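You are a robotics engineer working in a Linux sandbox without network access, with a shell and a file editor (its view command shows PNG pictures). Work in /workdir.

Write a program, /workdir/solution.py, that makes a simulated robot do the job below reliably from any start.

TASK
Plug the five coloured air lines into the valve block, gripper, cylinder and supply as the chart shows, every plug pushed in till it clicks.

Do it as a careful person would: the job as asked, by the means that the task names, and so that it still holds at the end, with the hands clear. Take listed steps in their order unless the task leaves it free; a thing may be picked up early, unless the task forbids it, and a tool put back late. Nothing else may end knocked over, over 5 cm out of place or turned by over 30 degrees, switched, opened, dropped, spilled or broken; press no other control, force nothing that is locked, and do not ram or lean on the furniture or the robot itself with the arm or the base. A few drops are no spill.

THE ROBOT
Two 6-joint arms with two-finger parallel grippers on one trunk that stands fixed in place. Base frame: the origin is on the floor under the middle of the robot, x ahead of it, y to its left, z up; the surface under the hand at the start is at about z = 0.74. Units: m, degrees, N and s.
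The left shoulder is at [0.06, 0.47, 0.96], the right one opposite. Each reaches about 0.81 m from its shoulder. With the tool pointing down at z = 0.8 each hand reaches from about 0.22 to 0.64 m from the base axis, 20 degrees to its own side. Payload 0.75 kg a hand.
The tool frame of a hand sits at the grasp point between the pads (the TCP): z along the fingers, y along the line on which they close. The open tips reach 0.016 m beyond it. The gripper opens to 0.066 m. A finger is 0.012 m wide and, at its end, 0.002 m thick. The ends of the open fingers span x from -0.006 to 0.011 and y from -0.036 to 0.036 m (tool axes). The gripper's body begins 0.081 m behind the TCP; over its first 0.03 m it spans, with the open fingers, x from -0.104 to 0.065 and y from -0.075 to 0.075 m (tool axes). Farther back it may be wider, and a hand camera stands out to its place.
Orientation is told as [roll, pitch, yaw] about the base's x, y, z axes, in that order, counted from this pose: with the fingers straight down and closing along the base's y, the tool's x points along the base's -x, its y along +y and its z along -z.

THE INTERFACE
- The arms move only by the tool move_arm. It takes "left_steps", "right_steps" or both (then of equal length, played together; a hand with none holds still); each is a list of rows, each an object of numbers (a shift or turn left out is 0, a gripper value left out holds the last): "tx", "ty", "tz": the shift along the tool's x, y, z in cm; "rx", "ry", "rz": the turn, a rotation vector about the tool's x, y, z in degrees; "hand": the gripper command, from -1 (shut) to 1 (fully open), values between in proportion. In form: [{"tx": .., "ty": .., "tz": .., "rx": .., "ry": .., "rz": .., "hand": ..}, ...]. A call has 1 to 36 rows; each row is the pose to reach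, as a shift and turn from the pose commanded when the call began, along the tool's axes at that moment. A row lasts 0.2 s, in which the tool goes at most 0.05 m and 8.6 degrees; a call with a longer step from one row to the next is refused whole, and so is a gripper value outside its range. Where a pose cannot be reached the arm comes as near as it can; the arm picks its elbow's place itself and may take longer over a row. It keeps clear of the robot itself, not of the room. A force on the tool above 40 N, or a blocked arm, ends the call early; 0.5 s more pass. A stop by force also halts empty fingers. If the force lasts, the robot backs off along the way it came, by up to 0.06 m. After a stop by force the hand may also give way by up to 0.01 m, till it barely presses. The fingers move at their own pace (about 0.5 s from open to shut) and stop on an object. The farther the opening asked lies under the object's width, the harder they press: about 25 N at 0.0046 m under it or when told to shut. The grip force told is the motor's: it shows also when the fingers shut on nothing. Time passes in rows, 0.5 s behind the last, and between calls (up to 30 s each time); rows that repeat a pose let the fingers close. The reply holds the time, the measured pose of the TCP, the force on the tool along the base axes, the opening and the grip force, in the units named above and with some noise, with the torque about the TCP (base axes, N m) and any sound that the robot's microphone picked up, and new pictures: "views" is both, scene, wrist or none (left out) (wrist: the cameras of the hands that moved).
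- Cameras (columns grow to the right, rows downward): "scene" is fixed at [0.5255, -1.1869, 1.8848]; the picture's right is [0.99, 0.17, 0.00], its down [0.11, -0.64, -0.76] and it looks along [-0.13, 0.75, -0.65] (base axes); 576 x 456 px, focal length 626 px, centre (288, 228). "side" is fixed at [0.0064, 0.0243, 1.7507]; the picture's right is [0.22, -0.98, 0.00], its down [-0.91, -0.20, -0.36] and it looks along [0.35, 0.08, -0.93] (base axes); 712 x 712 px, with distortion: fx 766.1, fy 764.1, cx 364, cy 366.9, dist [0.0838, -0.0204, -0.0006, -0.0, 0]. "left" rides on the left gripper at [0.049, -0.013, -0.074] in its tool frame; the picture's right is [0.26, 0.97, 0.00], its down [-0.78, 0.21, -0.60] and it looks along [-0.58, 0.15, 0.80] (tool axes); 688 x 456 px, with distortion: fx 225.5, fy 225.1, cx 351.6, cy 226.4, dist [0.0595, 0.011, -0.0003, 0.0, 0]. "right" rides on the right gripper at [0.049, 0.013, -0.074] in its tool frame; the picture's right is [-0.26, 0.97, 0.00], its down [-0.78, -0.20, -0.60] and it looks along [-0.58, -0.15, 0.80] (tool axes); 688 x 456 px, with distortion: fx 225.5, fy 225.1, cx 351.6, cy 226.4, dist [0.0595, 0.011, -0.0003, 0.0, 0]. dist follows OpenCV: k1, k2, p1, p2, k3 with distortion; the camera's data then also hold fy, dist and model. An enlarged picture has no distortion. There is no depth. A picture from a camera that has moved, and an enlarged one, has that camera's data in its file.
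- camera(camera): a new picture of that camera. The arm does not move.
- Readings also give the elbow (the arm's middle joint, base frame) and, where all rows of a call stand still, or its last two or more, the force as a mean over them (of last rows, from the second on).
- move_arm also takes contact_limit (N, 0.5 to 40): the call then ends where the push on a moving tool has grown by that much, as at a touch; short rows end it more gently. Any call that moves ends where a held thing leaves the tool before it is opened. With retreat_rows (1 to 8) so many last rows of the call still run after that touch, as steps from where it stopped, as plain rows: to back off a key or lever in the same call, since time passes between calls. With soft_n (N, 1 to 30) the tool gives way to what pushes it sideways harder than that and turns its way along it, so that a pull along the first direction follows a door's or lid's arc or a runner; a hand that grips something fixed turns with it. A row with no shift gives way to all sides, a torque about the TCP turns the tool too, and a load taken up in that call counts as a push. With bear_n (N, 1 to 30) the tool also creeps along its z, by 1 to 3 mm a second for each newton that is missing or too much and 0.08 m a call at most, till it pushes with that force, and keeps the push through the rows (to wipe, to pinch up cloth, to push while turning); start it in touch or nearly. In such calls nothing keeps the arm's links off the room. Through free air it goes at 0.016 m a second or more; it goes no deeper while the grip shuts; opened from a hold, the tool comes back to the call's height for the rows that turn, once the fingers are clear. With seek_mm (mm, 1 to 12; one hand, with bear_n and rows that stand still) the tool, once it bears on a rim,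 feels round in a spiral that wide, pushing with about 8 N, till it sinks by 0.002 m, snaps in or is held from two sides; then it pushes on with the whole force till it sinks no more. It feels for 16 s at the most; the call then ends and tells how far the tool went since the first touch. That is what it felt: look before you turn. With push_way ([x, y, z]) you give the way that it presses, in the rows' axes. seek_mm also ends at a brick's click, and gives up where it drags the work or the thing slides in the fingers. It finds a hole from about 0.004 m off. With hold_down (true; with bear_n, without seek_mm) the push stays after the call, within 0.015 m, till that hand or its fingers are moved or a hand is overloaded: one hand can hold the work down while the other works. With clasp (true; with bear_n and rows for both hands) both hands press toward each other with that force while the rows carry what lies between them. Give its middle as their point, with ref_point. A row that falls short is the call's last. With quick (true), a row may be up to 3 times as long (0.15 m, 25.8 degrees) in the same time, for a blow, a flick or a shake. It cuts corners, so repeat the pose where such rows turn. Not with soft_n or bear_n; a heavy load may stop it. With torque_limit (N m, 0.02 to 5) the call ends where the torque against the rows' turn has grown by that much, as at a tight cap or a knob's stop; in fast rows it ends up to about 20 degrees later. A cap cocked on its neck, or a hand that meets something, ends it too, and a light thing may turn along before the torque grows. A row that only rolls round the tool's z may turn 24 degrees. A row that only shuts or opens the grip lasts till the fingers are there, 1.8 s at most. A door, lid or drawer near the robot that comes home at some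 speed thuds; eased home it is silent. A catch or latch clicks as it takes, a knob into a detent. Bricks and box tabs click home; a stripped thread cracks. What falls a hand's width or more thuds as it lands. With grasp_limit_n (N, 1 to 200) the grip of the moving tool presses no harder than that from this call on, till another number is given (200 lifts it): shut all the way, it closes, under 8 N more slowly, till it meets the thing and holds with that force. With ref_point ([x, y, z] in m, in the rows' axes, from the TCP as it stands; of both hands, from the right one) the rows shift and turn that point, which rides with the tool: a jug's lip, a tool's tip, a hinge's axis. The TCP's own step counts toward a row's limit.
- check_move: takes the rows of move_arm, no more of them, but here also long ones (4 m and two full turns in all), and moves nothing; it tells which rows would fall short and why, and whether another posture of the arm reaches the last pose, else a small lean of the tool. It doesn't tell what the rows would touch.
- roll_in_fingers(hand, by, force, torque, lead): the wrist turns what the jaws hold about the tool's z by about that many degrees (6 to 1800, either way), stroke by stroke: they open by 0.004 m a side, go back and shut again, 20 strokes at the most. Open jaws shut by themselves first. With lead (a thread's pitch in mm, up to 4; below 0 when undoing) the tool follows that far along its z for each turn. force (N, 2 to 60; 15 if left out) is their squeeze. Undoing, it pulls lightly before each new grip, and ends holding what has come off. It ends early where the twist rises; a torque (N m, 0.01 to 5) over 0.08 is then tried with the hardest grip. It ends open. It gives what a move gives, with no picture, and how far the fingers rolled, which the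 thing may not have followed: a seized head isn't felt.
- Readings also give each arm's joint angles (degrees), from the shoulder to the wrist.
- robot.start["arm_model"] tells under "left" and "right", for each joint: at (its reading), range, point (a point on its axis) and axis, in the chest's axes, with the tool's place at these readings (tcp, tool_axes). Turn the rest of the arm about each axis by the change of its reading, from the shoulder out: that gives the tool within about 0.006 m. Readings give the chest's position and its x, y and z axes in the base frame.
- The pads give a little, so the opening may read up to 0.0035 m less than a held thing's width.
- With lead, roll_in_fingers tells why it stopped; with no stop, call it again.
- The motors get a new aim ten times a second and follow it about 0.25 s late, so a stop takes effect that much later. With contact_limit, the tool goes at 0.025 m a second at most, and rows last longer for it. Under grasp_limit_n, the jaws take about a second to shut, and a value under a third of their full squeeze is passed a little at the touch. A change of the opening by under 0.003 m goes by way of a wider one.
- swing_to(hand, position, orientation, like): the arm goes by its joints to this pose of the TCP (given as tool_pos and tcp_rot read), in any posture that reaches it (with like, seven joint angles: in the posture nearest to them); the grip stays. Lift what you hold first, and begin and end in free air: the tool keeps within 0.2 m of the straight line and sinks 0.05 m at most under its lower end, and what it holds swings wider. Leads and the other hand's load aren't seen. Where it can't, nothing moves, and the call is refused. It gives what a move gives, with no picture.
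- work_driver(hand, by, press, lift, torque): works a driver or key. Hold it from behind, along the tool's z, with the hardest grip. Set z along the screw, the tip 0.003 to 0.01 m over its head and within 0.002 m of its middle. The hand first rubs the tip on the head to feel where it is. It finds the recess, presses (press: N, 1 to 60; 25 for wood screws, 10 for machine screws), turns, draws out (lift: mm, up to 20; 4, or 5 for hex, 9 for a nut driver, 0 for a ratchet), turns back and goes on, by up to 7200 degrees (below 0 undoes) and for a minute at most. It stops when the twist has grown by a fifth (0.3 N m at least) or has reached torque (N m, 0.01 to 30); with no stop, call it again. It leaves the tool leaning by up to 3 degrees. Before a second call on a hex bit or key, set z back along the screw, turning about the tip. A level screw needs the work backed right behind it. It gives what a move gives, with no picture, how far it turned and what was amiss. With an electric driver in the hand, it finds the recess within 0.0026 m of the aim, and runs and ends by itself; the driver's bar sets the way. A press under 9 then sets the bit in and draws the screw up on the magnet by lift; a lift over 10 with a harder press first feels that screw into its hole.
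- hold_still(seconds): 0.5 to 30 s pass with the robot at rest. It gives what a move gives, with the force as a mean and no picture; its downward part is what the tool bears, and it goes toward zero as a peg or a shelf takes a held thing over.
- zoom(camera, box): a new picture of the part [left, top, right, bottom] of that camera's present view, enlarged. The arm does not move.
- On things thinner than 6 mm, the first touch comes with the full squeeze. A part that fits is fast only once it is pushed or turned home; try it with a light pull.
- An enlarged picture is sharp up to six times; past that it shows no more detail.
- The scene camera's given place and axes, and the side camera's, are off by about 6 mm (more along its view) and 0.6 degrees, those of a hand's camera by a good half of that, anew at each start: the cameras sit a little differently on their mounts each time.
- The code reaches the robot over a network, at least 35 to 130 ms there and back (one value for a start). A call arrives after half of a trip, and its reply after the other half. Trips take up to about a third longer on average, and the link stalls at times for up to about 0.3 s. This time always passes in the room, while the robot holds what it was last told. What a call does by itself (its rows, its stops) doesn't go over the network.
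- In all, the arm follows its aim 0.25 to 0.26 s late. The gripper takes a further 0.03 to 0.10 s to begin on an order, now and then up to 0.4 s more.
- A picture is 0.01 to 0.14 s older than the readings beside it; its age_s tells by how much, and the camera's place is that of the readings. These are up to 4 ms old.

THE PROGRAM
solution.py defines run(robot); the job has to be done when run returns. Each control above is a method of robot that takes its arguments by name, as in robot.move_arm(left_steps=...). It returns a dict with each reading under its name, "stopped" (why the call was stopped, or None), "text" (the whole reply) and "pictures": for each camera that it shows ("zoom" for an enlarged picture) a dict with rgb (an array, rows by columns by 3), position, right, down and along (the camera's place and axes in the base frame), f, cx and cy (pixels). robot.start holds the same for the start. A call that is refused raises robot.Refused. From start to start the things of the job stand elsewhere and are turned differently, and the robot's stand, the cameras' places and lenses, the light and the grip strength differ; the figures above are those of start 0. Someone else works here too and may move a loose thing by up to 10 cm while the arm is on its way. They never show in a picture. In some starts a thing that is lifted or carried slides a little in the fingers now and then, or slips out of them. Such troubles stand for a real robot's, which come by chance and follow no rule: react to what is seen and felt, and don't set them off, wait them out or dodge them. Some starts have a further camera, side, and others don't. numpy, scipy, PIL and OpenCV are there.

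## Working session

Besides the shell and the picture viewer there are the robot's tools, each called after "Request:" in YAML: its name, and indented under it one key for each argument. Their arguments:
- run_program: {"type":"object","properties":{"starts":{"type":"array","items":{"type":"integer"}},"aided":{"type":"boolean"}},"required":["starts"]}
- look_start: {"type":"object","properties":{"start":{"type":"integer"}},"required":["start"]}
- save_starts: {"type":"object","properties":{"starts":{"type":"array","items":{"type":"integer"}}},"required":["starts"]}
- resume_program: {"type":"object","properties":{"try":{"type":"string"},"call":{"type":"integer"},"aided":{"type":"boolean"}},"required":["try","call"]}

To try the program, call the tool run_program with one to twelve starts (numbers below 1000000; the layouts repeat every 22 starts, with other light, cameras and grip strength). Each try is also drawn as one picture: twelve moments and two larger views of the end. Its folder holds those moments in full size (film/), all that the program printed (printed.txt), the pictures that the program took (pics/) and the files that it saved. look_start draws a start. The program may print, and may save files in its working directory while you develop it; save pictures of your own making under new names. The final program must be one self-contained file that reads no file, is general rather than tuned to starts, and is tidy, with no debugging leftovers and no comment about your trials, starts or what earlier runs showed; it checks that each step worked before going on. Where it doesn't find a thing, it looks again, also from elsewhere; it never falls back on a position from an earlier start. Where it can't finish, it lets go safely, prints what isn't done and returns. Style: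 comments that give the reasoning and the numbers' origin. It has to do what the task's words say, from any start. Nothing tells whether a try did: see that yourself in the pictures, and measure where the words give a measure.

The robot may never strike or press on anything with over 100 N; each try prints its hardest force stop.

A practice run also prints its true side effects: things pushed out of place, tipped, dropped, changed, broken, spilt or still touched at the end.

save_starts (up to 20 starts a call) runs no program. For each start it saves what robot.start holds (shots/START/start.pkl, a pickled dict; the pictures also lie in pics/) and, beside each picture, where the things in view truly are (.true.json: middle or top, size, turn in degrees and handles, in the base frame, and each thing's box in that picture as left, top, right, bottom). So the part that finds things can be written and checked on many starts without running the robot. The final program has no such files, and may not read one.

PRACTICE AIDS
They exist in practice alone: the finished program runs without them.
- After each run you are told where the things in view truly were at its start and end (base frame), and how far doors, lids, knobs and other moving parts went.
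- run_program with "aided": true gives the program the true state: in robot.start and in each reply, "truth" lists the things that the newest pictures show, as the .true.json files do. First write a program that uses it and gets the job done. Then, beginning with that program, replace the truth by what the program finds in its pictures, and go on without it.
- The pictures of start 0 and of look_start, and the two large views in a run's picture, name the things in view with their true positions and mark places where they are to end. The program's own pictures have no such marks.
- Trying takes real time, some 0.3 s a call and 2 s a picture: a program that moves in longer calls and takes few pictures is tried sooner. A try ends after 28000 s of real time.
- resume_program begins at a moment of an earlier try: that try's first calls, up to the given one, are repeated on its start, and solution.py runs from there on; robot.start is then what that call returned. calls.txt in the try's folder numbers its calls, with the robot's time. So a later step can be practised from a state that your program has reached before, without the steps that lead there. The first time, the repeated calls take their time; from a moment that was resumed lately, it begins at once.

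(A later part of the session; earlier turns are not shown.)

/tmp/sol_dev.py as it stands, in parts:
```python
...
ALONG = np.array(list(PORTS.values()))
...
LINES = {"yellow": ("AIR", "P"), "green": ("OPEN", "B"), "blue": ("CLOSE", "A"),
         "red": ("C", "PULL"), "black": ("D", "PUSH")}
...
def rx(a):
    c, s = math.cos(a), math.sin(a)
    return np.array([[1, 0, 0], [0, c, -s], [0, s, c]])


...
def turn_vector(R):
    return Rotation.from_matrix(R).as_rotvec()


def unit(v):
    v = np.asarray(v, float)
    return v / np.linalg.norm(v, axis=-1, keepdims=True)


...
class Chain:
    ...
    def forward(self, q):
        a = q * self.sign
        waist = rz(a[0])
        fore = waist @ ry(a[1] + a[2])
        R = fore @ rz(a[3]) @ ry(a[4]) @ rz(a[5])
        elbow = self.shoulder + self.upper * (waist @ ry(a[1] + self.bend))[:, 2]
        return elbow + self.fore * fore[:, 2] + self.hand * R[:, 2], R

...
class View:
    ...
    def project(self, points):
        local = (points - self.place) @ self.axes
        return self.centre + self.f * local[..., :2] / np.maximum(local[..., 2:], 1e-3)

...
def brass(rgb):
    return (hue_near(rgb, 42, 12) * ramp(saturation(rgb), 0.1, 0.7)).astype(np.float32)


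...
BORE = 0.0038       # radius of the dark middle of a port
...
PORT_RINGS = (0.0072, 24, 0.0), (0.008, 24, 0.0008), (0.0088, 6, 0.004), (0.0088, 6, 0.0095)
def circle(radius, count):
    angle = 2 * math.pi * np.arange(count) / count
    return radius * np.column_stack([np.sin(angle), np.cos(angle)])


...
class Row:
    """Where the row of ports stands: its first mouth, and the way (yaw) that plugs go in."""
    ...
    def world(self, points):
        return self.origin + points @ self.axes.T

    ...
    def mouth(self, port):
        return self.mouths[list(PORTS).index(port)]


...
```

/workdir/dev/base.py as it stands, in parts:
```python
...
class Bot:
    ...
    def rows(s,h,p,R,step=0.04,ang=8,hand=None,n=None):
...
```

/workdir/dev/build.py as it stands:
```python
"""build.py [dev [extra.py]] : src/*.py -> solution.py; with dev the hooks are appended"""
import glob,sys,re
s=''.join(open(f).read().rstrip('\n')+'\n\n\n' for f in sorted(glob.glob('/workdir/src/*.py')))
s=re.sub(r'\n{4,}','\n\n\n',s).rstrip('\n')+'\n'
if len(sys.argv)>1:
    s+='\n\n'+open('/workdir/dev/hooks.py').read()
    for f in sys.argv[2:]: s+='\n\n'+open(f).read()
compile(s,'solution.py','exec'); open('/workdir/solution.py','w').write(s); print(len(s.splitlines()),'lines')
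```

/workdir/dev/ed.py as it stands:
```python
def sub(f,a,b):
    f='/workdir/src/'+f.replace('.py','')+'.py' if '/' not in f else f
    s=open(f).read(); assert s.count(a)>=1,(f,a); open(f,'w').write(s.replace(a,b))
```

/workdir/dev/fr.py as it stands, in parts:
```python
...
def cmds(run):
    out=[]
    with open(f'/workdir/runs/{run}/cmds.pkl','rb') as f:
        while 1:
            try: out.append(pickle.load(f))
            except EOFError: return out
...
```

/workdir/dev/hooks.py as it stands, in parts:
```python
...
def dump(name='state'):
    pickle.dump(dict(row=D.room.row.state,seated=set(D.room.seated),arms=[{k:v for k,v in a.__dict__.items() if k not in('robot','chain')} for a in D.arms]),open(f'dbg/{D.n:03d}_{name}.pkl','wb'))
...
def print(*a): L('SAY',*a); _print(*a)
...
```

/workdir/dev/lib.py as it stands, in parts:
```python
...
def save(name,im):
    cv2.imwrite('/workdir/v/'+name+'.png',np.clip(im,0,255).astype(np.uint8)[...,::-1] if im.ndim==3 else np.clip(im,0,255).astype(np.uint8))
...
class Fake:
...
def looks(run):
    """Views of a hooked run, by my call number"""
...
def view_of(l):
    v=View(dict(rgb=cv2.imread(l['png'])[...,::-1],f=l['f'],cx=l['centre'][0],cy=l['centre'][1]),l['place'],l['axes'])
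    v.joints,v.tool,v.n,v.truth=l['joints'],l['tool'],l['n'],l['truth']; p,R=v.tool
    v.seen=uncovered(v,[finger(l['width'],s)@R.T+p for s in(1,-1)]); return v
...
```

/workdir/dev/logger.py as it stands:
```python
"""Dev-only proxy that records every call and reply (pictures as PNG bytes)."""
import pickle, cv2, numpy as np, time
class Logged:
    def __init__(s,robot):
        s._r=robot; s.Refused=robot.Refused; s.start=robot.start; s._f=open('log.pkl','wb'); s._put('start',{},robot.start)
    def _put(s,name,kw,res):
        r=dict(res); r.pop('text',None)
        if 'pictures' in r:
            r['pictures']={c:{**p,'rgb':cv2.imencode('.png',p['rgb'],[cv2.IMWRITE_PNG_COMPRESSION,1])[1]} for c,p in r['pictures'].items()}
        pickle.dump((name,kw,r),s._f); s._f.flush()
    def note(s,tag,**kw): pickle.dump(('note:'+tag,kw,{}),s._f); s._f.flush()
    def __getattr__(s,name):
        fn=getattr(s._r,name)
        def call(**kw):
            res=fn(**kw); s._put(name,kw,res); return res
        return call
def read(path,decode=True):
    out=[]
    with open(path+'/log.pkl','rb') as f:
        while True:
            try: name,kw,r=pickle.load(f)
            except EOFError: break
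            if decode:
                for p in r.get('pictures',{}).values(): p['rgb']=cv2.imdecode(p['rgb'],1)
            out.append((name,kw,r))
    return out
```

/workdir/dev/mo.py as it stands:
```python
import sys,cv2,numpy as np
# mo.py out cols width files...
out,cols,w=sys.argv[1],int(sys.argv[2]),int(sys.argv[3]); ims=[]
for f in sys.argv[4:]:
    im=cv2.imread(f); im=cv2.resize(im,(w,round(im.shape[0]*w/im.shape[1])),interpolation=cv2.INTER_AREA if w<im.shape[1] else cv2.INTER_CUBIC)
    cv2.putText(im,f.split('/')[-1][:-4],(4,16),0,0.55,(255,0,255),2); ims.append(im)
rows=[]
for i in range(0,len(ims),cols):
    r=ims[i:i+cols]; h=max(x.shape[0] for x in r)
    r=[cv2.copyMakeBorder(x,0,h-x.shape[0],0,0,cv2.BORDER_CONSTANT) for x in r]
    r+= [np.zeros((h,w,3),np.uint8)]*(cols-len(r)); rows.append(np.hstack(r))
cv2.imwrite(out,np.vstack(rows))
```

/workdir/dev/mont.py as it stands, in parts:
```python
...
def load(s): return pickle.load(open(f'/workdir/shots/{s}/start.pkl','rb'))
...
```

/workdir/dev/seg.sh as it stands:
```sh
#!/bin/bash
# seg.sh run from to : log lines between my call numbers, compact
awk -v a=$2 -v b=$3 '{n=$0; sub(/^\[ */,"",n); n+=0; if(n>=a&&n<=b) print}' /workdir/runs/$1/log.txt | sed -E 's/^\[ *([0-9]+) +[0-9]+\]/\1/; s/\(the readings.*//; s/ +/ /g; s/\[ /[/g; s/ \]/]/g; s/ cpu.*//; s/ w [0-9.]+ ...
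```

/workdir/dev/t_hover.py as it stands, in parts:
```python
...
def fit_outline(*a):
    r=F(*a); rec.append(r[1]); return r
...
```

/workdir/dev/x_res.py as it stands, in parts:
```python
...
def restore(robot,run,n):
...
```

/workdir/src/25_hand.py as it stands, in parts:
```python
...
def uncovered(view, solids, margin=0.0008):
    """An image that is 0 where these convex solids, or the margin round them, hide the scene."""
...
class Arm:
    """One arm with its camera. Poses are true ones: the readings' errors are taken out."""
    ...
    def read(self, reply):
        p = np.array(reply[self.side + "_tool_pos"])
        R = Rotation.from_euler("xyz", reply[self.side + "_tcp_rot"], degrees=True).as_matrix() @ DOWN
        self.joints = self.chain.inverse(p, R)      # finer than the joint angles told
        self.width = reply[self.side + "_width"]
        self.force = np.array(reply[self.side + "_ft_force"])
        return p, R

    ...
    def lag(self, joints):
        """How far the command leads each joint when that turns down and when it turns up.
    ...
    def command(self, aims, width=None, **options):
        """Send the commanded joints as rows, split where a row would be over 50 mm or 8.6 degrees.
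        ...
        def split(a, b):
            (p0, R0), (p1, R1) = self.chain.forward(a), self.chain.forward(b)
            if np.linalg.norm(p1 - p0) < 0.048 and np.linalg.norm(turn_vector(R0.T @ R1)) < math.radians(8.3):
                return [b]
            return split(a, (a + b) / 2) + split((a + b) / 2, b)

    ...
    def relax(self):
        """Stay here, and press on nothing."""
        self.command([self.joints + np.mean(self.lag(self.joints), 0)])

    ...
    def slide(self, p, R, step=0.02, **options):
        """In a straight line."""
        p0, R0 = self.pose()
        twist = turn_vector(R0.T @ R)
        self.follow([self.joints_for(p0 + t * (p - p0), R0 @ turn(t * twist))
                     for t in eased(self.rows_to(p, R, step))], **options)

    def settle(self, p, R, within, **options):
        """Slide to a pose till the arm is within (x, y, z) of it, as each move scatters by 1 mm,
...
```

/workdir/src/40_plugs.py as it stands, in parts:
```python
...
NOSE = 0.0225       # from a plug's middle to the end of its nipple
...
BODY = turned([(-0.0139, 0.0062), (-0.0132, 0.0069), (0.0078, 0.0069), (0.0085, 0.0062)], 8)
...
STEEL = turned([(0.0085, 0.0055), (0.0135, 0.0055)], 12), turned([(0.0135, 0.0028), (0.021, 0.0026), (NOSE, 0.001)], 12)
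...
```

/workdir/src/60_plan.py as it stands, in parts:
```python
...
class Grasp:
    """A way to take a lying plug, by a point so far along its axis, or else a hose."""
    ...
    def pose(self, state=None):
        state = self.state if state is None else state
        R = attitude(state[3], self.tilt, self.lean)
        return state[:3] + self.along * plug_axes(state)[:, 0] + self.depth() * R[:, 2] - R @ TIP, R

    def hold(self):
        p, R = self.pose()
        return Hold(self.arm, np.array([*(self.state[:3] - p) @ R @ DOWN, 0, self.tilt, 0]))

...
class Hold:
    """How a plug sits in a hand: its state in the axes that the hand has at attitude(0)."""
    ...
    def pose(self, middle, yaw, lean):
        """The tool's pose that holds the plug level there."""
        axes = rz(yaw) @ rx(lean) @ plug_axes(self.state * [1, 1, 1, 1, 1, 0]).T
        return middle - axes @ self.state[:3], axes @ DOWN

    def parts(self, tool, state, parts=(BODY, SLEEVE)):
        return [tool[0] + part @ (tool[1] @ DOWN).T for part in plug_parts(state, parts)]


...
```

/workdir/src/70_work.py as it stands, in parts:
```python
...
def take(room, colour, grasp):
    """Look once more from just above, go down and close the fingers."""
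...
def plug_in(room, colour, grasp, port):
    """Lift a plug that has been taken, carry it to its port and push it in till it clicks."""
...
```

```bash
cd /workdir/dev && cat > fr2.py <<'EOF'
from fr import *
def torques(a,j,F,T):
    p,R=a.chain.forward(j); out=[]
    for s in 1e-5*np.eye(6):
        p1,R1=a.chain.forward(j+s); out.append(((p1-p)@F+turn_vector(R1@R.T)@T)/1e-5)
    return np.array(out)
if __name__=='__main__':
  fk=Fake(pickle.load(open('/workdir/shots/0/start.pkl','rb')))
  for run in sys.argv[1:]:
    C=cmds(run)
    for side in('left','right'):
        a=Arm(fk,side); rows=[[] for _ in range(6)]
        for c in [c for c in C if c['side']==side]:
            if len(c['aims'])<3 or c['stop']: continue
            d=c['aims'][-1]-c['aims'][-3]; t=torques(a,c['j'],c['F'],np.array(c['T']))
            for j in range(6):
                if abs(d[j])>math.radians(0.3): rows[j].append((np.sign(d[j]),t[j]))
        s=''
        for j in range(6):
            r=np.array(rows[j]); y=r[:,1]; A=np.c_[r[:,0],np.ones(len(r))]; x=np.linalg.lstsq(A,y,rcond=None)[0]
            s+=f' | {x[0]:.2f}{x[1]:+.2f}~{np.std(y-A@x):.2f} m{np.abs(y).max():.1f}'
        print(run[4:],side[0],s)
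EOF
python3 fr2.py 024_start{34,35,37,22}; cat x_res.py; cat > x_p.py <<'EOF'
exec(open('/workdir/dev/x_res.py').read())
def _run(robot):
    arms,room=restore(robot,'023_start34',74)
    a=arms[0]; a.relax(); a.aim=a.joints+np.mean(a.lag(a.joints),0)
    p,R=a.pose(); a.slide(p+[-0.02,0,0.01],R)
    for j in (0,2,1):
        base=a.aim.copy()
        for d in (0.4,0.8,1.2,1.6,1.2,0.8,0.4,0,-0.4,-0.8,-1.2,-0.8,-0.4,0,0.4,0.8):
            q=base.copy(); q[j]+=math.radians(d)*(1.5 if j==1 else 1); a.command([q])
EOF
cd ..; python3 dev/build.py dev dev/x_p.py
```

```text
start34 l  | 0.19+0.05~0.71 m1.2 | 0.07+0.56~0.69 m1.7 | -2.55+0.28~0.86 m4.3 | 0.00+0.04~0.18 m0.3 | 0.83+0.44~1.58 m3.5 | 0.00+0.00~0.05 m0.1
start34 r  | -0.06-0.38~0.92 m2.3 | 0.01+0.44~1.29 m2.1 | -3.34+0.74~0.67 m4.8 | -0.03+0.10~0.24 m0.4 | 1.48+0.84~1.90 m3.8 | 0.02+0.02~0.05 m0.1
start35 l  | 0.15-0.02~0.97 m1.9 | 0.46+1.17~0.73 m2.4 | -3.34+0.61~0.95 m5.4 | 0.05+0.02~0.27 m0.5 | 1.15+0.44~1.97 m4.7 | -0.01+0.00~0.05 m0.1
start35 r  | -0.46-0.44~0.47 m1.4 | -0.00+0.81~1.04 m2.1 | -3.23+0.76~0.70 m5.0 | 0.01+0.06~0.25 m0.5 | 1.88+1.32~1.11 m3.9 | 0.02+0.00~0.04 m0.1
start37 l  | -0.09-0.09~0.75 m1.5 | 0.18+0.89~0.66 m1.9 | -2.75+0.38~0.81 m4.6 | -0.05-0.00~0.16 m0.3 | 0.65+0.49~1.83 m3.9 | 0.02-0.01~0.07 m0.1
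start37 r  | -1.00-0.78~0.67 m2.7 | 0.26+0.77~0.80 m2.0 | -3.15+0.45~0.60 m4.2 | -0.14+0.08~0.20 m0.4 | 1.26+0.65~2.13 m3.8 | 0.02-0.01~0.06 m0.1
start22 l  | -0.55-0.54~0.71 m2.8 | -0.05+0.68~0.65 m2.1 | -2.89-0.08~0.67 m3.9 | -0.04+0.21~0.25 m0.6 | 0.73+0.76~1.64 m3.6 | 0.02+0.03~0.04 m0.1
start22 r  | -0.04-0.15~1.15 m2.2 | 0.42+0.89~0.78 m2.8 | -3.40+0.53~0.85 m5.7 | -0.11+0.09~0.29 m0.5 | 1.88+1.37~1.46 m4.5 | 0.02+0.03~0.06 m0.1
# resume helper: restores the calibration of a hooked run at its scene n
def restore(robot,run,n):
    S=pickle.load(open(f'/workdir/runs/{run}/dbg/{n:03d}_state.pkl','rb'))
    class F: start=pickle.load(open('/workdir/shots/0/start.pkl','rb'))
    arms=[]
    for dd in S['arms']:
        a=Arm(F,dd['side']); a.__dict__.update(dd); a.robot=robot; arms.append(a)
    robot.start=dict(F.start,pictures={s:dict(cx=dd.get('middle',351.6)) for s in('left','right')})
    room=Room(); room.row=Row(*S['row']); room.seated=S['seated']
    room.working=max(arms,key=lambda a:np.linalg.norm(a.pose()[0]-a.rest[0]))
    D.arms=arms; D.room=room
    return arms,room
def snap(robot,name):
    r=robot.zoom(camera='scene',box=[170,20,450,360]); J(name,r['pictures']['zoom']['rgb'])
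1737 lines
```

Request:
resume_program:
  try: "023_start34"
  call: 86
  aided: true

```text
start 34: the program ran to its end; ended at 177 s after 50 calls; force stops 0; side effects: al black hose a is still touched; picture: runs/025_start34/film.png
truly, at the start (base frame, m): red air line middle [0.297, 0.005, 0.743]; red hose plug middle [0.289, 0.242, 0.747], turned -7.0 degrees; red hose plug middle [0.305, -0.232, 0.747], turned -7.0 degrees; blue air line middle [0.358, 0.13, 0.743]; blue hose plug middle [0.372, 0.366, 0.747], turned -12.0 degrees; blue hose plug middle [0.342, -0.107, 0.747], turned -12.0 degrees; yellow air line middle [0.471, 0.181, 0.743]; yellow hose plug middle [0.497, 0.416, 0.747], turned -19.0 degrees; yellow hose plug middle [0.437, -0.053, 0.747], turned -18.0 degrees; black air line middle [0.479, -0.026, 0.744]; black hose plug middle [0.431, 0.202, 0.747], turned -66.0 degrees; black hose plug middle [0.498, -0.261, 0.747], turned 4.0 degrees; green air line middle [0.515, 0.036, 0.744]; green hose plug middle [0.544, 0.271, 0.747], turned 173.0 degrees; green hose plug middle [0.523, -0.199, 0.747], turned 9.0 degrees; model finger middle [0.405, -0.45, 0.769], turned -90.0 degrees
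truly, at the end (base frame, m): red air line middle [0.297, 0.005, 0.743]; red hose plug middle [0.289, 0.242, 0.747], turned -8.0 degrees; red hose plug middle [0.305, -0.232, 0.747], turned -8.0 degrees; blue air line middle [0.353, 0.13, 0.743]; blue hose plug middle [0.372, 0.366, 0.747], turned -3.0 degrees; blue hose plug middle [0.316, -0.104, 0.747], turned -12.0 degrees; yellow air line middle [0.471, 0.181, 0.743]; yellow hose plug middle [0.497, 0.416, 0.747], turned -15.0 degrees; yellow hose plug middle [0.421, -0.05, 0.747], turned -23.0 degrees; black air line middle [0.391, -0.089, 0.761]; black hose plug middle [0.481, -0.035, 0.774], turned -92.0 degrees; black hose plug middle [0.539, -0.145, 0.78], turned 100.0 degrees; green air line middle [0.515, 0.036, 0.744]; green hose plug middle [0.544, 0.271, 0.747], turned 173.0 degrees; green hose plug middle [0.523, -0.199, 0.747], turned 9.0 degrees; air line chart middle [0.726, -0.042, 0.873], turned -89.0 degrees
truly, parts that move: model forearm turns from 0 (shut) to 120 (open) degrees: 120 at the start, 120 to 120 on the way, 120 at the end
```

```bash
cd /workdir/dev && python3 - <<'EOF'
from fr import *
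C=cmds('025_start34')[2:]
for i,j in enumerate((0,2,1)):
    cs=C[16*i:16*i+16]; a0=cs[0]['aim0'][j]
    print(j,' '.join(f"{math.degrees(c['aim'][j]-a0):.1f}:{math.degrees(c['j'][j]-a0):.2f}" for c in cs)); print('   F',[np.round(c['F']).astype(int).tolist() for c in cs][::2])
    print('   others',np.degrees(np.ptp([c['j'] for c in cs],axis=0)))
EOF
```

```text
0 0.4:0.45 0.8:0.73 1.2:1.24 1.6:1.47 1.2:1.32 0.8:1.01 0.4:0.71 0.0:0.25 -0.4:-0.13 -0.8:-0.58 -1.2:-1.01 -0.8:-0.77 -0.4:-0.44 0.0:-0.08 0.4:0.38 0.8:0.79
   F [[13, -14, -8], [10, -10, -6], [4, -6, -6], [6, -7, -6], [6, -5, -6], [5, -6, -6], [8, -8, -5], [10, -10, -4]]
   others [2.48 0.35 0.36 0.88 0.36 1.02]
2 0.4:0.36 0.8:0.62 1.2:1.18 1.6:1.69 1.2:1.50 0.8:1.07 0.4:0.73 0.0:-0.05 -0.4:-0.19 -0.8:-0.36 -1.2:-1.23 -0.8:-0.86 -0.4:-0.48 0.0:0.00 0.4:0.42 0.8:0.65
   F [[9, -10, -4], [9, -12, -6], [-3, 3, -4], [2, -1, -4], [0, 0, -2], [-4, 4, -3], [8, -9, -3], [9, -10, -3]]
   others [0.05 0.23 2.92 1.38 0.77 1.4 ]
1 0.6:0.85 1.2:0.85 1.8:1.31 2.4:2.01 1.8:2.02 1.2:2.01 0.6:1.99 0.0:1.36 -0.6:0.99 -1.2:0.48 -1.8:-0.05 -1.2:-0.11 -0.6:-0.16 0.0:-0.14 0.6:0.34 1.2:0.93
   F [[-2, 2, 0], [1, 0, 3], [0, -2, 2], [5, -5, -8], [5, -4, -7], [3, -3, -8], [-3, 2, -1], [-6, 7, 3]]
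   others [0.05 2.18 0.18 1.33 0.63 1.65]
```

```bash
cd /workdir && cat > dev/x_p.py <<'EOF'
exec(open('/workdir/dev/x_res.py').read())
def _run(robot):
    arms,room=restore(robot,'023_start34',74)
    st=np.array([*room.row.world(np.array([-0.1254,-0.1159,0.007])),math.radians(125),0,0])
    g=Grasp(arms[0],st,math.radians(20),0.0,0.022,-0.003)
    take(room,'black',g); plug_in(room,'black',g,'D')
EOF
python3 dev/build.py dev dev/x_p.py
```

```text
1734 lines
```

Request:
resume_program:
  try: "023_start34"
  call: 74
  aided: true

```text
start 34: the program ran to its end; ended at 178 s after 59 calls; force stops 0; side effects: none; picture: runs/026_start34/film.png
truly, at the start (base frame, m): red air line middle [0.297, 0.005, 0.743]; red hose plug middle [0.289, 0.242, 0.747], turned -7.0 degrees; red hose plug middle [0.305, -0.232, 0.747], turned -7.0 degrees; blue air line middle [0.358, 0.13, 0.743]; blue hose plug middle [0.372, 0.366, 0.747], turned -12.0 degrees; blue hose plug middle [0.342, -0.107, 0.747], turned -12.0 degrees; yellow air line middle [0.471, 0.181, 0.743]; yellow hose plug middle [0.497, 0.416, 0.747], turned -19.0 degrees; yellow hose plug middle [0.437, -0.053, 0.747], turned -18.0 degrees; black air line middle [0.479, -0.026, 0.744]; black hose plug middle [0.431, 0.202, 0.747], turned -66.0 degrees; black hose plug middle [0.498, -0.261, 0.747], turned 4.0 degrees; green air line middle [0.515, 0.036, 0.744]; green hose plug middle [0.544, 0.271, 0.747], turned 173.0 degrees; green hose plug middle [0.523, -0.199, 0.747], turned 9.0 degrees; model finger middle [0.405, -0.45, 0.769], turned -90.0 degrees
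truly, at the end (base frame, m): red air line middle [0.297, 0.005, 0.743]; red hose plug middle [0.289, 0.242, 0.747], turned -7.0 degrees; red hose plug middle [0.305, -0.232, 0.747], turned -6.0 degrees; blue air line middle [0.352, 0.128, 0.744]; blue hose plug middle [0.367, 0.365, 0.747], turned -3.0 degrees; blue hose plug middle [0.319, -0.107, 0.747], turned 172.0 degrees; yellow air line middle [0.471, 0.181, 0.743]; yellow hose plug middle [0.497, 0.416, 0.747], turned -15.0 degrees; yellow hose plug middle [0.421, -0.05, 0.747], turned -26.0 degrees; black air line middle [0.418, -0.101, 0.758]; black hose plug middle [0.539, -0.035, 0.779], turned -84.0 degrees; black hose plug middle [0.539, -0.145, 0.78], turned 100.0 degrees; green air line middle [0.515, 0.036, 0.744]; green hose plug middle [0.544, 0.271, 0.747], turned 173.0 degrees; green hose plug middle [0.523, -0.199, 0.747], turned 9.0 degrees; air line chart middle [0.726, -0.042, 0.873], turned -89.0 degrees
truly, parts that move: model forearm turns from 0 (shut) to 120 (open) degrees: 120 at the start, 120 to 120 on the way, 120 at the end
```

```bash
cd /workdir && dev/seg.sh 026_start34 11 60 | cut -c1-90 | head -24; cd dev; python3 - <<'EOF'
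from fr import *
C=cmds('026_start34'); k=[i for i,c in enumerate(C) if c['push']][0]
print(np.degrees(C[k]['j']))
for c in C[k-2:k+7]: print(c['n'],len(c['aims']),'daim',np.degrees(c['aim']-c['aim0']),'dj',np.degrees(c['j']-c['j0']),'lead',np.degrees(c['aim']-c['j']))
EOF
```

```text
11 hold share 0.70 [1.3 0. -10.5] [-0.1 22.1 22.7] vs truth [-2.8 -0.3 3.]
11 port D fit 0.96 [1.5 0. 0.7]
13 settle [1. -0.5 -0.5] F [-6.2 6.7 2.6]
13 push from [-3. -0.5 -0.5] [0. -0. 0.1]
14 at [-3. -3.4 -1.6] F [-14.2 12.1 4.6]
15 at [-2.2 6.9 -4.5] F [15.4 -14.3 -8.5]
16 at [-1. -0.1 2.2] F [-15.5 14.5 5.]
17 at [-5.3 2.2 -2.5] F [14.7 -14.2 -7.8]
18 at [-0.6 -0.8 1.6] F [-15.6 15.2 5.2]
19 at [1.1 -1.5 0.9] F [-21.2 16.2 6.3]
20 at [2.2 -2.2 -0.8] F [-25.6 17.6 6.1]
21 at [2.3 -2. -0.9] F [-21.9 11.2 5.8]
22 at [2.6 -2.1 -0.9] F [-17.6 2.9 4.9]
23 at [3.1 -2. -1.] F [-13.7 -2.5 2.8]
24 at [3.9 -1.6 -1.7] F [-12.5 -4.8 1.3]
25 STOP stopped in row 1 (left hand): the arm was blocked; the commanded pose is now the m
25 at [3.5 -2.8 -2.2] F [2.4 -2.4 1.7]
26 at [3.5 -2.8 -2.1] F [5.6 -4.4 -2.6]
26 pushed False
29 hold share 0.78 [1.1 0. -10.3] [0.1 20.4 44.6] vs truth [-2.5 -0.3 2.1]
29 port D fit 0.95 [1.7 0.3 0.8]
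32 settle [2.2 -0.7 1.1] F [6.4 -6.4 4.9]
32 push from [-1.8 -0.7 1.1] [-0.6 -0.6 -0.2]
33 at [-0.4 -0.8 1.6] F [-17.1 16. 6.6]
[46.19 58.26 56.68  9.96 26.45 45.98]
12 2 daim [-1.29  1.57 -2.9   1.36  1.18 -2.15] dj [-1.37  1.39 -2.63  1.38  1.21 -2.01] lead [-0.11  0.37 -0.59  0.36  0.   -0.4 ]
13 2 daim [ 0.08 -0.08 -0.09  0.14 -0.6  -0.23] dj [ 0.08  0.22 -0.59 -0.17 -0.12  0.15] lead [-0.11  0.07 -0.05  0.62 -0.48 -0.68]
14 2 daim [-0.49  1.06 -1.95  0.61  1.67 -0.91] dj [-0.13  0.78 -1.45  1.92  1.08 -2.2 ] lead [-0.47  0.35 -0.55 -0.7   0.11  0.6 ]
15 2 daim [ 0.06 -3.36  4.01 -1.39 -2.09  1.11] dj [-0.29 -1.26  3.   -2.26 -1.63  1.7 ] lead [-0.12 -1.75  0.48  0.17 -0.35  0.  ]
16 2 daim [-0.21  2.73 -3.3   1.26  1.81 -1.03] dj [ 0.07  0.45 -2.04  1.68  1.15 -0.94] lead [-0.39  0.7  -0.77 -0.25  0.33 -0.02]
17 2 daim [ 0.82 -2.77  3.19 -0.76 -1.97  0.91] dj [ 0.3  -0.53  1.99 -0.85 -1.38  0.86] lead [ 0.13 -1.54  0.54 -0.17 -0.26  0.03]
18 2 daim [-0.82  2.9  -3.28  0.81  1.84 -0.97] dj [-0.22  0.71 -2.16  0.48  1.22 -0.72] lead [-0.47  0.66 -0.6   0.17  0.36 -0.22]
19 1 daim [-1.71  0.45 -1.   -0.21 -0.02 -0.37] dj [-0.14  0.64 -1.28  0.22  0.98 -0.16] lead [-2.05  0.48 -0.28 -0.26 -0.63 -0.44]
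20 1 daim [-1.73  0.34 -0.86 -0.18 -0.04 -0.43] dj [-0.08  0.53 -0.75  0.29  0.3  -0.67] lead [-3.71  0.29 -0.4  -0.73 -0.98 -0.19]
```

```bash
cd /workdir && sed -n 1,52p src/30_ports.py; sed -n 55,114p src/20_view.py; cd dev; python3 mo.py ../v/a.png 3 520 ../runs/023_start34/dbg/{086,361}_hold.jpg $(ls ../runs/023_start41/dbg/*_hold.jpg | sed -n '2p;6p;10p;16p')
```

```text
BORE = 0.0038       # radius of the dark middle of a port
# A port's brass from the mouth back, fitted to its outline: radius, corners round it, depth.
PORT_RINGS = (0.0072, 24, 0.0), (0.008, 24, 0.0008), (0.0088, 6, 0.004), (0.0088, 6, 0.0095)


def circle(radius, count):
    angle = 2 * math.pi * np.arange(count) / count
    return radius * np.column_stack([np.sin(angle), np.cos(angle)])


def port_near(view, image, guess, reach, seen=None):
    """The port nearest to a point: the pixel of its bore and how well it fits (0 to 1).

    The picture is laid onto the plane of the mouth and compared with the port's outline from
    that side. Parts that the fingers or the plug hide (seen is 0) don't count."""
    step, size = 0.00025, 84
    ray = guess - view.place
    drift = -ray[1:] / ray[0]    # how a point behind the mouth shifts in the mouth's plane
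    corners = np.vstack([circle(r, n) + drift * depth for r, n, depth in PORT_RINGS])
    middle = np.round((corners.min(0) + corners.max(0)) / 2 / step) * step
    shape = np.zeros((2 * size + 1, 2 * size + 1), np.uint8)
    dots = lambda points: np.round(((points - middle) / step + size) * 16).astype(np.int32)
    cv2.fillConvexPoly(shape, cv2.convexHull(dots(corners)), 255, cv2.LINE_AA, 4)
    cv2.fillConvexPoly(shape, dots(circle(BORE, 24)), 0, cv2.LINE_AA, 4)
    blur = 0.9 * np.linalg.norm(ray) / view.f / step
    shape = cv2.GaussianBlur(shape.astype(np.float32) / 255, (0, 0), blur, sigmaY=blur / unit(ray)[0])
    window = cv2.dilate((shape > 0.3).astype(np.uint8), np.ones((5, 5)), iterations=7).astype(np.float32)

    half = size + int(reach / step)
    dy, dz = np.meshgrid(*[np.arange(-half, half + 1) * step] * 2)
    pixels = view.project(guess + np.stack([0 * dy, dy + middle[0], dz + middle[1]], -1))
    weight = view.holds(pixels).astype(np.float32) * (1 if seen is None else sample(seen, pixels))
    patch = sample(image, pixels)
    total = lambda a, b: cv2.matchTemplate(a * weight, b * window, cv2.TM_CCORR)
    n = total(1, 1) + 1
    a, b = total(patch, 1) / n, total(1, shape) / n
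    spread = (total(patch ** 2, 1) / n - a * a + 0.003) * (total(1, shape ** 2) / n - b * b + 0.003)
    score = (total(patch, shape) / n - a * b) / np.sqrt(spread)
    score *= ramp(total(1, shape) / shape.sum(), 0.1, 0.4 if seen is not None else 1.0)
    row, column = np.unravel_index(score.argmax(), score.shape)
    shift = (np.array([0, column, row]) - [0, half - size, half - size]) * step
    return view.project(guess + shift), float(score.max())


def find_bores(view):
    """The pixels of the bores of all ports that are in plain view."""
    image = brass(view.rgb)
    count, _, stats, middles = cv2.connectedComponentsWithStats((image > 0.5).astype(np.uint8))
    found = []
    for blob in range(1, count):
        guess = view.on_level(middles[blob], PORT_Z)


def saturation(rgb):
    top = rgb.max(-1)
    return (top - rgb.min(-1)) / (top + 20)    # the 20 keeps the grain of dark parts colourless


def brass(rgb):
    return (hue_near(rgb, 42, 12) * ramp(saturation(rgb), 0.1, 0.7)).astype(np.float32)


def fit_outline(sights, parts, start, doubt, reaches):
    """Fit convex solids to their outlines in pictures.

    sights: (view, image that is 1 on the solids, image that is 0 where they may be hidden);
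    parts(x): each solid's corners; start and doubt: x as expected, and how far off it may be;
    reaches: how far from the outline an edge is sought, round by round (m).
    Gives x and the share of the visible outline that lies on an edge."""
    x, share = np.array(start, float), 0.0
    for reach in reaches:
        solids = parts(x)
        nudged = [parts(x + 0.01 * step) for step in np.diag(doubt)]
        slopes, misses, weights, shown = [], [], [], []
        for view, image, seen in sights:
            for k, corners in enumerate(solids):
                pixels = view.project(corners)
                moves = np.stack([view.project(other[k]) - pixels for other in nudged], -1) / 0.01
                pixel = ((corners.mean(0) - view.place) @ view.axes[:, 2]) / view.f    # its size, m
                a = cv2.convexHull(pixels.astype(np.float32), returnPoints=False)[:, 0]
                b = np.roll(a, -1)
                ends = np.concatenate([[0], np.cumsum(np.linalg.norm(pixels[b] - pixels[a], axis=1))])
                walk = np.linspace(0, ends[-1], int(np.clip(ends[-1] * pixel / 0.0008, 8, 400)), endpoint=False)
                side = np.searchsorted(ends, walk, "right") - 1
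                a, b, t = a[side], b[side], ((walk - ends[side]) / np.diff(ends)[side])[:, None]
                points = (1 - t) * pixels[a] + t * pixels[b]
                outward = unit(pixels[b] - pixels[a]) @ [[0, -1], [1, 0]]
                span = np.arange(-int(reach / pixel) - 4, int(reach / pixel) + 5)
                probes = points[:, None] + outward[:, None] * span[:, None]
                clear = view.holds(probes, 1) * (1 if seen is None else sample(seen, probes))
                clear = ndimage.minimum_filter1d(clear, 5) > 0.5
                fall = -5 * ndimage.gaussian_filter1d(sample(image, probes), 1.5, order=1) * clear
                peak = np.clip((fall * np.exp(-0.7 * (span * pixel / reach) ** 2)).argmax(1), 1, len(span) - 2)
                before, top, after = (fall[np.arange(len(peak)), peak + i] for i in (-1, 0, 1))
                between = np.clip(0.5 * (after - before) / np.maximum(2 * top - before - after, 1e-6), -1, 1)
                slopes.append(np.einsum("ni,nij->nj", outward, (1 - t[..., None]) * moves[a] + t[..., None] * moves[b]) * pixel)
                misses.append((span[peak] + between) * pixel)
                weights.append(ramp(top, 0.15, 0.5))
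                shown.append(clear[:, len(span) // 2] * (k == 0))
        slopes, misses, weights, shown = map(np.concatenate, (slopes, misses, weights, shown))
        # Stray edges lose their say as the fit moves off them. Points along an edge err together,
        # so each counts only to 1 mm, though an edge is sharp to a fifth of that.
        step = np.zeros(len(x))
        for scale in (1.0, 0.6, 0.4, 0.25, 0.25):
            left = misses - slopes @ step
            trust = weights / (1 + (left / max(scale * reach, 0.0002)) ** 2) ** 2 / 0.001 ** 2
            step = np.linalg.solve((slopes.T * trust) @ slopes + np.eye(len(x)),
                                   (slopes.T * trust) @ misses - (x - start) / doubt)
        x += step * doubt
        share = (shown * weights * ramp(np.abs(misses - slopes @ step), 0.001, 0.0004)).sum() / max(shown.sum(), 20)
    return x, share
```

View /workdir/v/a.png

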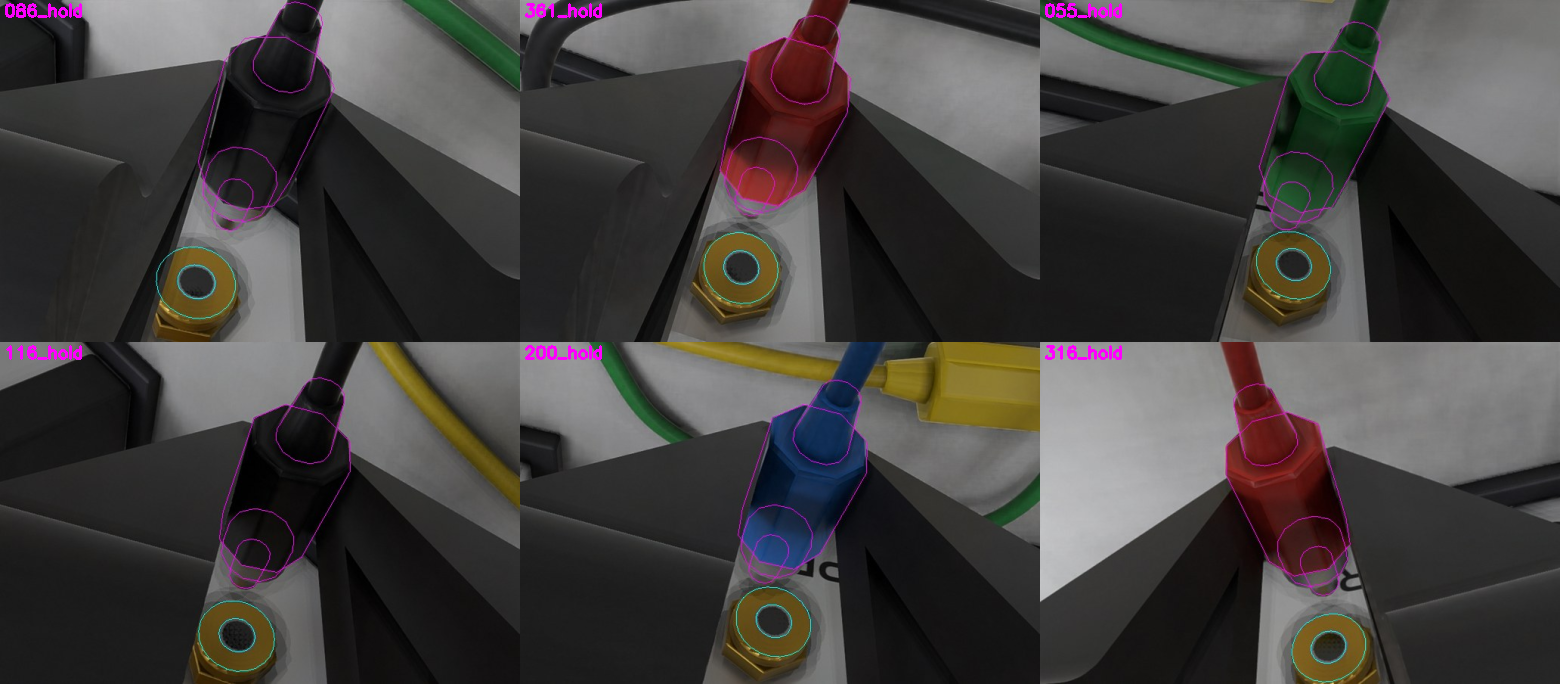

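```bash
cd /workdir/dev && cat > mk_ports.py <<'EOF'
from lib import *
import re
out=[]
num=lambda l:int(l[1:].split()[0]); vec=lambda s:np.array(s.split(),float)
for run in sys.argv[1:]:
    LK=looks(run); log=open(f'/workdir/runs/{run}/log.txt').read().splitlines()
    S=pickle.load(open(sorted(glob.glob(f'/workdir/runs/{run}/dbg/*_state.pkl'))[0],'rb')); row=Row(*S['row'])
    # true mouths from plugs that were seen seated
    seated=[np.array(t['centre']) for l in LK.values() for t in l['truth'] if abs(t['centre'][2]-0.7797)<0.0009 and abs(t['centre'][0]-(row.origin[0]-0.0135))<0.012]
    seated=np.unique(np.round(seated,4),axis=0); 
    k=np.abs(seated[:,1:2]-row.mouths[:,1]).argmin(1); y0=np.median(seated[:,1]+ALONG[k]); x0=round(np.median(seated[:,0])+0.0135-0.002,2)+0.002
    true=Row(x0+0.0003,y0,0)
    for i,l in enumerate(log):
        m=re.search(r'\]  port (\w+) fit (\S+) \[(.*)\]',l)
        if not m: continue
        h=re.search(r'hold share (\S+) \[([^\]]*)\] \[([^\]]*)\] vs truth \[([^\]]*)\]',log[i-1])
        colour=[c for c in LINES if m[1] in LINES[c]][0]; nxt=[x for x in log[i+1:] if 'pushed' in x or ' port ' in x][0]
        out.append(dict(run=run,n=num(l),port=m[1],look=LK[num(l)],state=np.r_[vec(h[2])/1e3,np.radians(vec(h[3]))],row=row.state,old=vec(m[3])/1e3,real=true.mouth(m[1])+vec(h[4])/1e3,ok='True' in nxt))
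    print(run,x0,round(y0,4),len(out))
pickle.dump(out,open('/workdir/v/ports.pkl','wb'))
EOF
python3 mk_ports.py 023_start{34,35,37,39,40,41,42,60} 022_start{22,23,27,31,32,36,43} | tr '\n' ';'
cat > t_range.py <<'EOF'
from lib import *
P=pickle.load(open('/workdir/v/ports.pkl','rb')); res=[]
RING=np.vstack([np.column_stack([np.full(n,d),circle(r,n)]) for r,n,d in PORT_RINGS[:2]]+[np.column_stack([np.full(24,0.004),circle(0.008,24)])])
for s in P:
    v=view_of(s['look']); row=Row(*s['row']); hold=Hold(None,s['state']); m0=row.mouth(s['port']); old=m0+s['old']
    seen=v.seen*uncovered(v,hold.parts(v.tool,s['state'],(BODY,*STEEL))); ray=unit(old-v.place); im=brass(v.rgb)
    A=np.column_stack([ray,unit(np.cross(ray,[0,0,1])),unit(np.cross(ray,np.cross(ray,[0,0,1])))])
    # outer rim: hide the hexagon
    hexa=old+np.vstack([np.column_stack([np.full(24,d),circle(0.0095,24)]) for d in(0.005,0.0095)]); face=old+np.column_stack([np.zeros(24),circle(0.0095,24)])
    c=v.project(old); away=unit(v.project(old+[0.005,0,0])-c); yy,xx=np.mgrid[:im.shape[0],:im.shape[1]]
    near=(((xx-c[0])*away[0]+(yy-c[1])*away[1])<0.003*v.f/0.12).astype(np.float32)
    o,so=fit_outline([(v,im,seen*near)],lambda x:[old+A@x+RING],np.zeros(3),np.array([0.03,0.002,0.002]),(0.0015,0.001,0.001))
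    bore=np.column_stack([np.zeros(24),circle(BORE,24)])
    b,sb=fit_outline([(v,1-im,seen)],lambda x:[old+A@x+bore],np.zeros(3),np.array([0.03,0.002,0.002]),(0.0015,0.001,0.001))
    both,sc=fit_outline([(v,im,seen*near)],lambda x:[old+A@[x[0],*b[1:]]+RING],np.zeros(1),np.array([0.03]),(0.001,0.001))
    e=(s['real']-old)@A*1e3
    res.append([*e,o[0]*1e3,so,b[0]*1e3,sb,both[0]*1e3,s['ok'],int(s['run'].split('start')[1]),np.linalg.norm(old-v.place)*1e3])
res=np.array(res); np.save('/workdir/v/range.npy',res)
print('true err mean/std',res[:,:3].mean(0),res[:,:3].std(0),'dist',res[:,-1].mean())
for k,nm in((3,'outer'),(5,'bore'),(7,'both')):
    d=res[:,k]-res[:,0]; print(nm,'bias',np.median(d).round(2),'mad',(1.48*np.median(abs(d-np.median(d)))).round(2),'std',d.std().round(2),'corr',np.corrcoef(res[:,k],res[:,0])[0,1].round(2))
print('failed pushes',res[res[:,8]==0][:,[0,1,2,3,5,7,9]].round(1))
EOF
python3 t_range.py
```

```text
023_start34 0.552 0.3416 17;023_start35 0.552 0.2916 26;023_start37 0.552 0.3916 37;023_start39 0.552 0.2916 47;023_start40 0.552 0.2916 63;023_start41 0.552 0.3416 72;023_start42 0.552 0.2911 82;023_start60 0.552 0.3416 95;022_start22 0.502 0.3916 113;022_start23 0.502 0.1916 124;022_start27 0.502 0.3416 134;022_start31 0.502 0.3916 144;022_start32 0.502 0.3416 155;022_start36 0.502 0.2916 165;022_start43 0.502 0.2916 175;true err mean/std [-0.61 -0.08 -0.07] [1.26 0.7  0.37] dist 132.31666329767938
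outer bias -6.21 mad 1.67 std 1.89 corr 0.31
bore bias -6.78 mad 1.08 std 1.22 corr 0.5
both bias -5.31 mad 1.13 std 1.14 corr 0.57
failed pushes [[ -3.   -0.1  -0.3  -5.8  -8.5  -7.   34. ]
 [ -2.5   0.4   0.3  -7.2  -8.9  -7.6  34. ]
 [ -4.7   0.6  -0.1  -9.8  -8.9  -8.5  34. ]
 [ -3.2   1.3   0.1  -4.   -8.4  -7.2  34. ]
 [ -4.    0.6   0.  -10.   -9.2  -8.6  34. ]
 [ -3.5  -0.1  -0.1  -9.7  -8.7  -8.   34. ]
 [ -1.8  -0.8  -0.6  -6.8  -7.1  -6.3  34. ]
 [ -1.6  -0.3  -0.2  -8.2  -8.   -7.1  37. ]
 [  0.4   0.1  -0.3  -3.5  -2.3  -3.5  40. ]
 [ -2.2   1.   -0.2  -8.5  -8.6  -6.2  60. ]
 [ -2.1  -0.2   0.   -6.3  -7.9  -5.6  60. ]
 [ -2.9  -0.1   0.3  -6.1  -7.7  -5.7  60. ]
 [ -1.4  -1.3  -0.4 -12.2  -7.8  -6.9  22. ]
 [ -1.2  -1.2  -0.2  -7.8  -6.8  -5.8  22. ]
 [ -0.7  -0.5  -0.6  -3.3  -7.   -3.9  22. ]
 [ -1.   -0.6  -0.5  -5.7  -6.8  -5.4  22. ]
 [ -0.2  -0.   -0.5  -2.7  -6.4  -3.7  22. ]
 [ -2.   -2.4  -0.2 -13.2  -8.3  -6.4  22. ]
 [  0.   -0.6  -0.6  -9.   -6.8  -5.4  22. ]
 [  0.6  -0.7  -0.5  -6.2  -6.4  -4.7  22. ]
 [ -0.9   0.9  -0.5  -6.3  -7.1  -6.1  23. ]
 [ -0.8  -0.1  -0.6  -7.5  -8.   -5.6  32. ]]
```

```bash
cd /workdir/dev && python3 - <<'EOF'
import numpy as np
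np.set_printoptions(precision=2,suppress=True,linewidth=170)
r=np.load('/workdir/v/range.npy'); r=r[(r[:,6]>0.5)]; print(len(r),'shares',np.percentile(r[:,4],[5,25,50]),np.percentile(r[:,6],[5,25,50]))
for cols in([5],[7],[5,7],[3,5,7]):
    A=np.c_[r[:,cols],np.ones(len(r))]; x=np.linalg.lstsq(A,r[:,0],rcond=None)[0]; e=r[:,0]-A@x; print(cols,x,e.std().round(2),abs(e).max().round(1))
A=np.c_[r[:,[5,7]],np.ones(len(r))]; x=np.linalg.lstsq(A,r[:,0],rcond=None)[0]
for s in np.unique(r[:,9]):
    m=r[:,9]==s; print(int(s),'true',r[m,0].mean().round(1),r[m,0].std().round(1),'bore-true',(r[m,5]-r[m,0]).mean().round(1),(r[m,5]-r[m,0]).std().round(1),'both-true',(r[m,7]-r[m,0]).mean().round(1),(r[m,7]-r[m,0]).std().round(1))
# success rate against along-ray error
for lo,hi in((-9,-2.5),(-2.5,-1.5),(-1.5,-.5),(-.5,.5),(.5,1.5),(1.5,9)):
    m=(r[:,0]>=lo)&(r[:,0]<hi); print(lo,hi,m.sum(),int((1-r[m,8]).sum()))
EOF
```

```text
174 shares [0.76 0.92 0.96] [1. 1. 1.]
[5] [0.58 3.7 ] 1.08 3.7
[7] [0.6 2.9] 1.04 3.4
[5, 7] [0.28 0.43 3.99] 1.01 3.2
[3, 5, 7] [0.05 0.27 0.41 4.1 ] 1.01 3.2
22 true -0.4 1.0 bore-true -6.7 0.7 both-true -4.9 1.0
23 true -0.4 0.6 bore-true -6.2 0.6 both-true -5.2 0.6
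27 true -0.5 0.8 bore-true -6.7 1.0 both-true -4.6 0.7
31 true -0.5 0.6 bore-true -6.7 0.8 both-true -5.7 1.0
32 true -0.2 0.5 bore-true -7.1 0.4 both-true -4.6 1.7
34 true -1.8 2.0 bore-true -5.8 0.8 both-true -4.9 0.8
35 true -0.9 1.4 bore-true -6.8 1.4 both-true -6.2 1.1
36 true -0.5 1.3 bore-true -7.9 1.0 both-true -5.6 0.9
37 true -1.4 1.4 bore-true -6.4 1.1 both-true -5.0 1.3
39 true -0.4 0.5 bore-true -7.5 1.0 both-true -5.7 0.7
40 true -0.1 0.9 bore-true -8.0 1.5 both-true -5.7 1.1
41 true -0.3 0.9 bore-true -6.3 1.5 both-true -5.1 1.1
42 true -0.1 1.0 bore-true -7.6 0.5 both-true -5.6 0.5
43 true 0.2 0.6 bore-true -7.7 0.6 both-true -6.4 0.6
60 true -1.2 1.4 bore-true -6.4 0.9 both-true -4.4 1.0
-9 -2.5 10 6
-2.5 -1.5 25 6
-1.5 -0.5 55 6
-0.5 0.5 55 2
0.5 1.5 22 1
1.5 9 7 0
```

```bash
cd /workdir/dev && python3 - <<'EOF'
from ed import sub
sub('70_work','''    # Heights are the least certain, so further attempts aim a little higher and lower.
    for attempt, lift in enumerate((0, 0, 0.002, -0.002)):
''','''    # The port's distance from the camera is the least certain, so that is what further attempts
    # vary. To take it as too near does less harm: the plug then comes high, and sags as it goes in.
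    for attempt, nearer in enumerate((0.0012, 0.0032, -0.0008, 0.005)):
''')
sub('70_work','''        p, R = hold.pose(mouth - NOSE * way + rx(lean) @ [0, 0, lift], row.yaw, lean)
''','''        p, R = hold.pose(mouth + nearer * unit(hold.view.place - mouth) - NOSE * way, row.yaw, lean)
''')
sub('70_work','''    for ahead, force in ((5, 6), (8, 12), (9, 16), (9.5, 20), (10, 24), (10, 27), (10, 29)):
        aim -= 0.6 * drift()
''','''    for ahead, force in ((5, 6), (8, 12), (9, 16), (10, 20), (11, 24), (11, 27), (11, 29)):
        aim = p + np.clip(aim - p - 0.6 * drift(), -0.0025, 0.0025)    # a drift that lasts is the bore's own place
''')
sub('70_work','''        aim -= 0.6 * drift()
        arm.slide(aim - 0.005 * way, R)''','''        aim -= 0.4 * drift()
        arm.slide(aim - 0.005 * way, R)''')
sub('70_work','''arm.settle(p - 0.004 * way, R, [0.003, 0.0012, 0.0015])''','''arm.settle(p - 0.004 * way, R, [0.002, 0.0012, 0.0015])''')
EOF
cd ..; python3 dev/build.py dev; mkdir -p bak/007 && cp src/* bak/007/
```

```text
1727 lines
```

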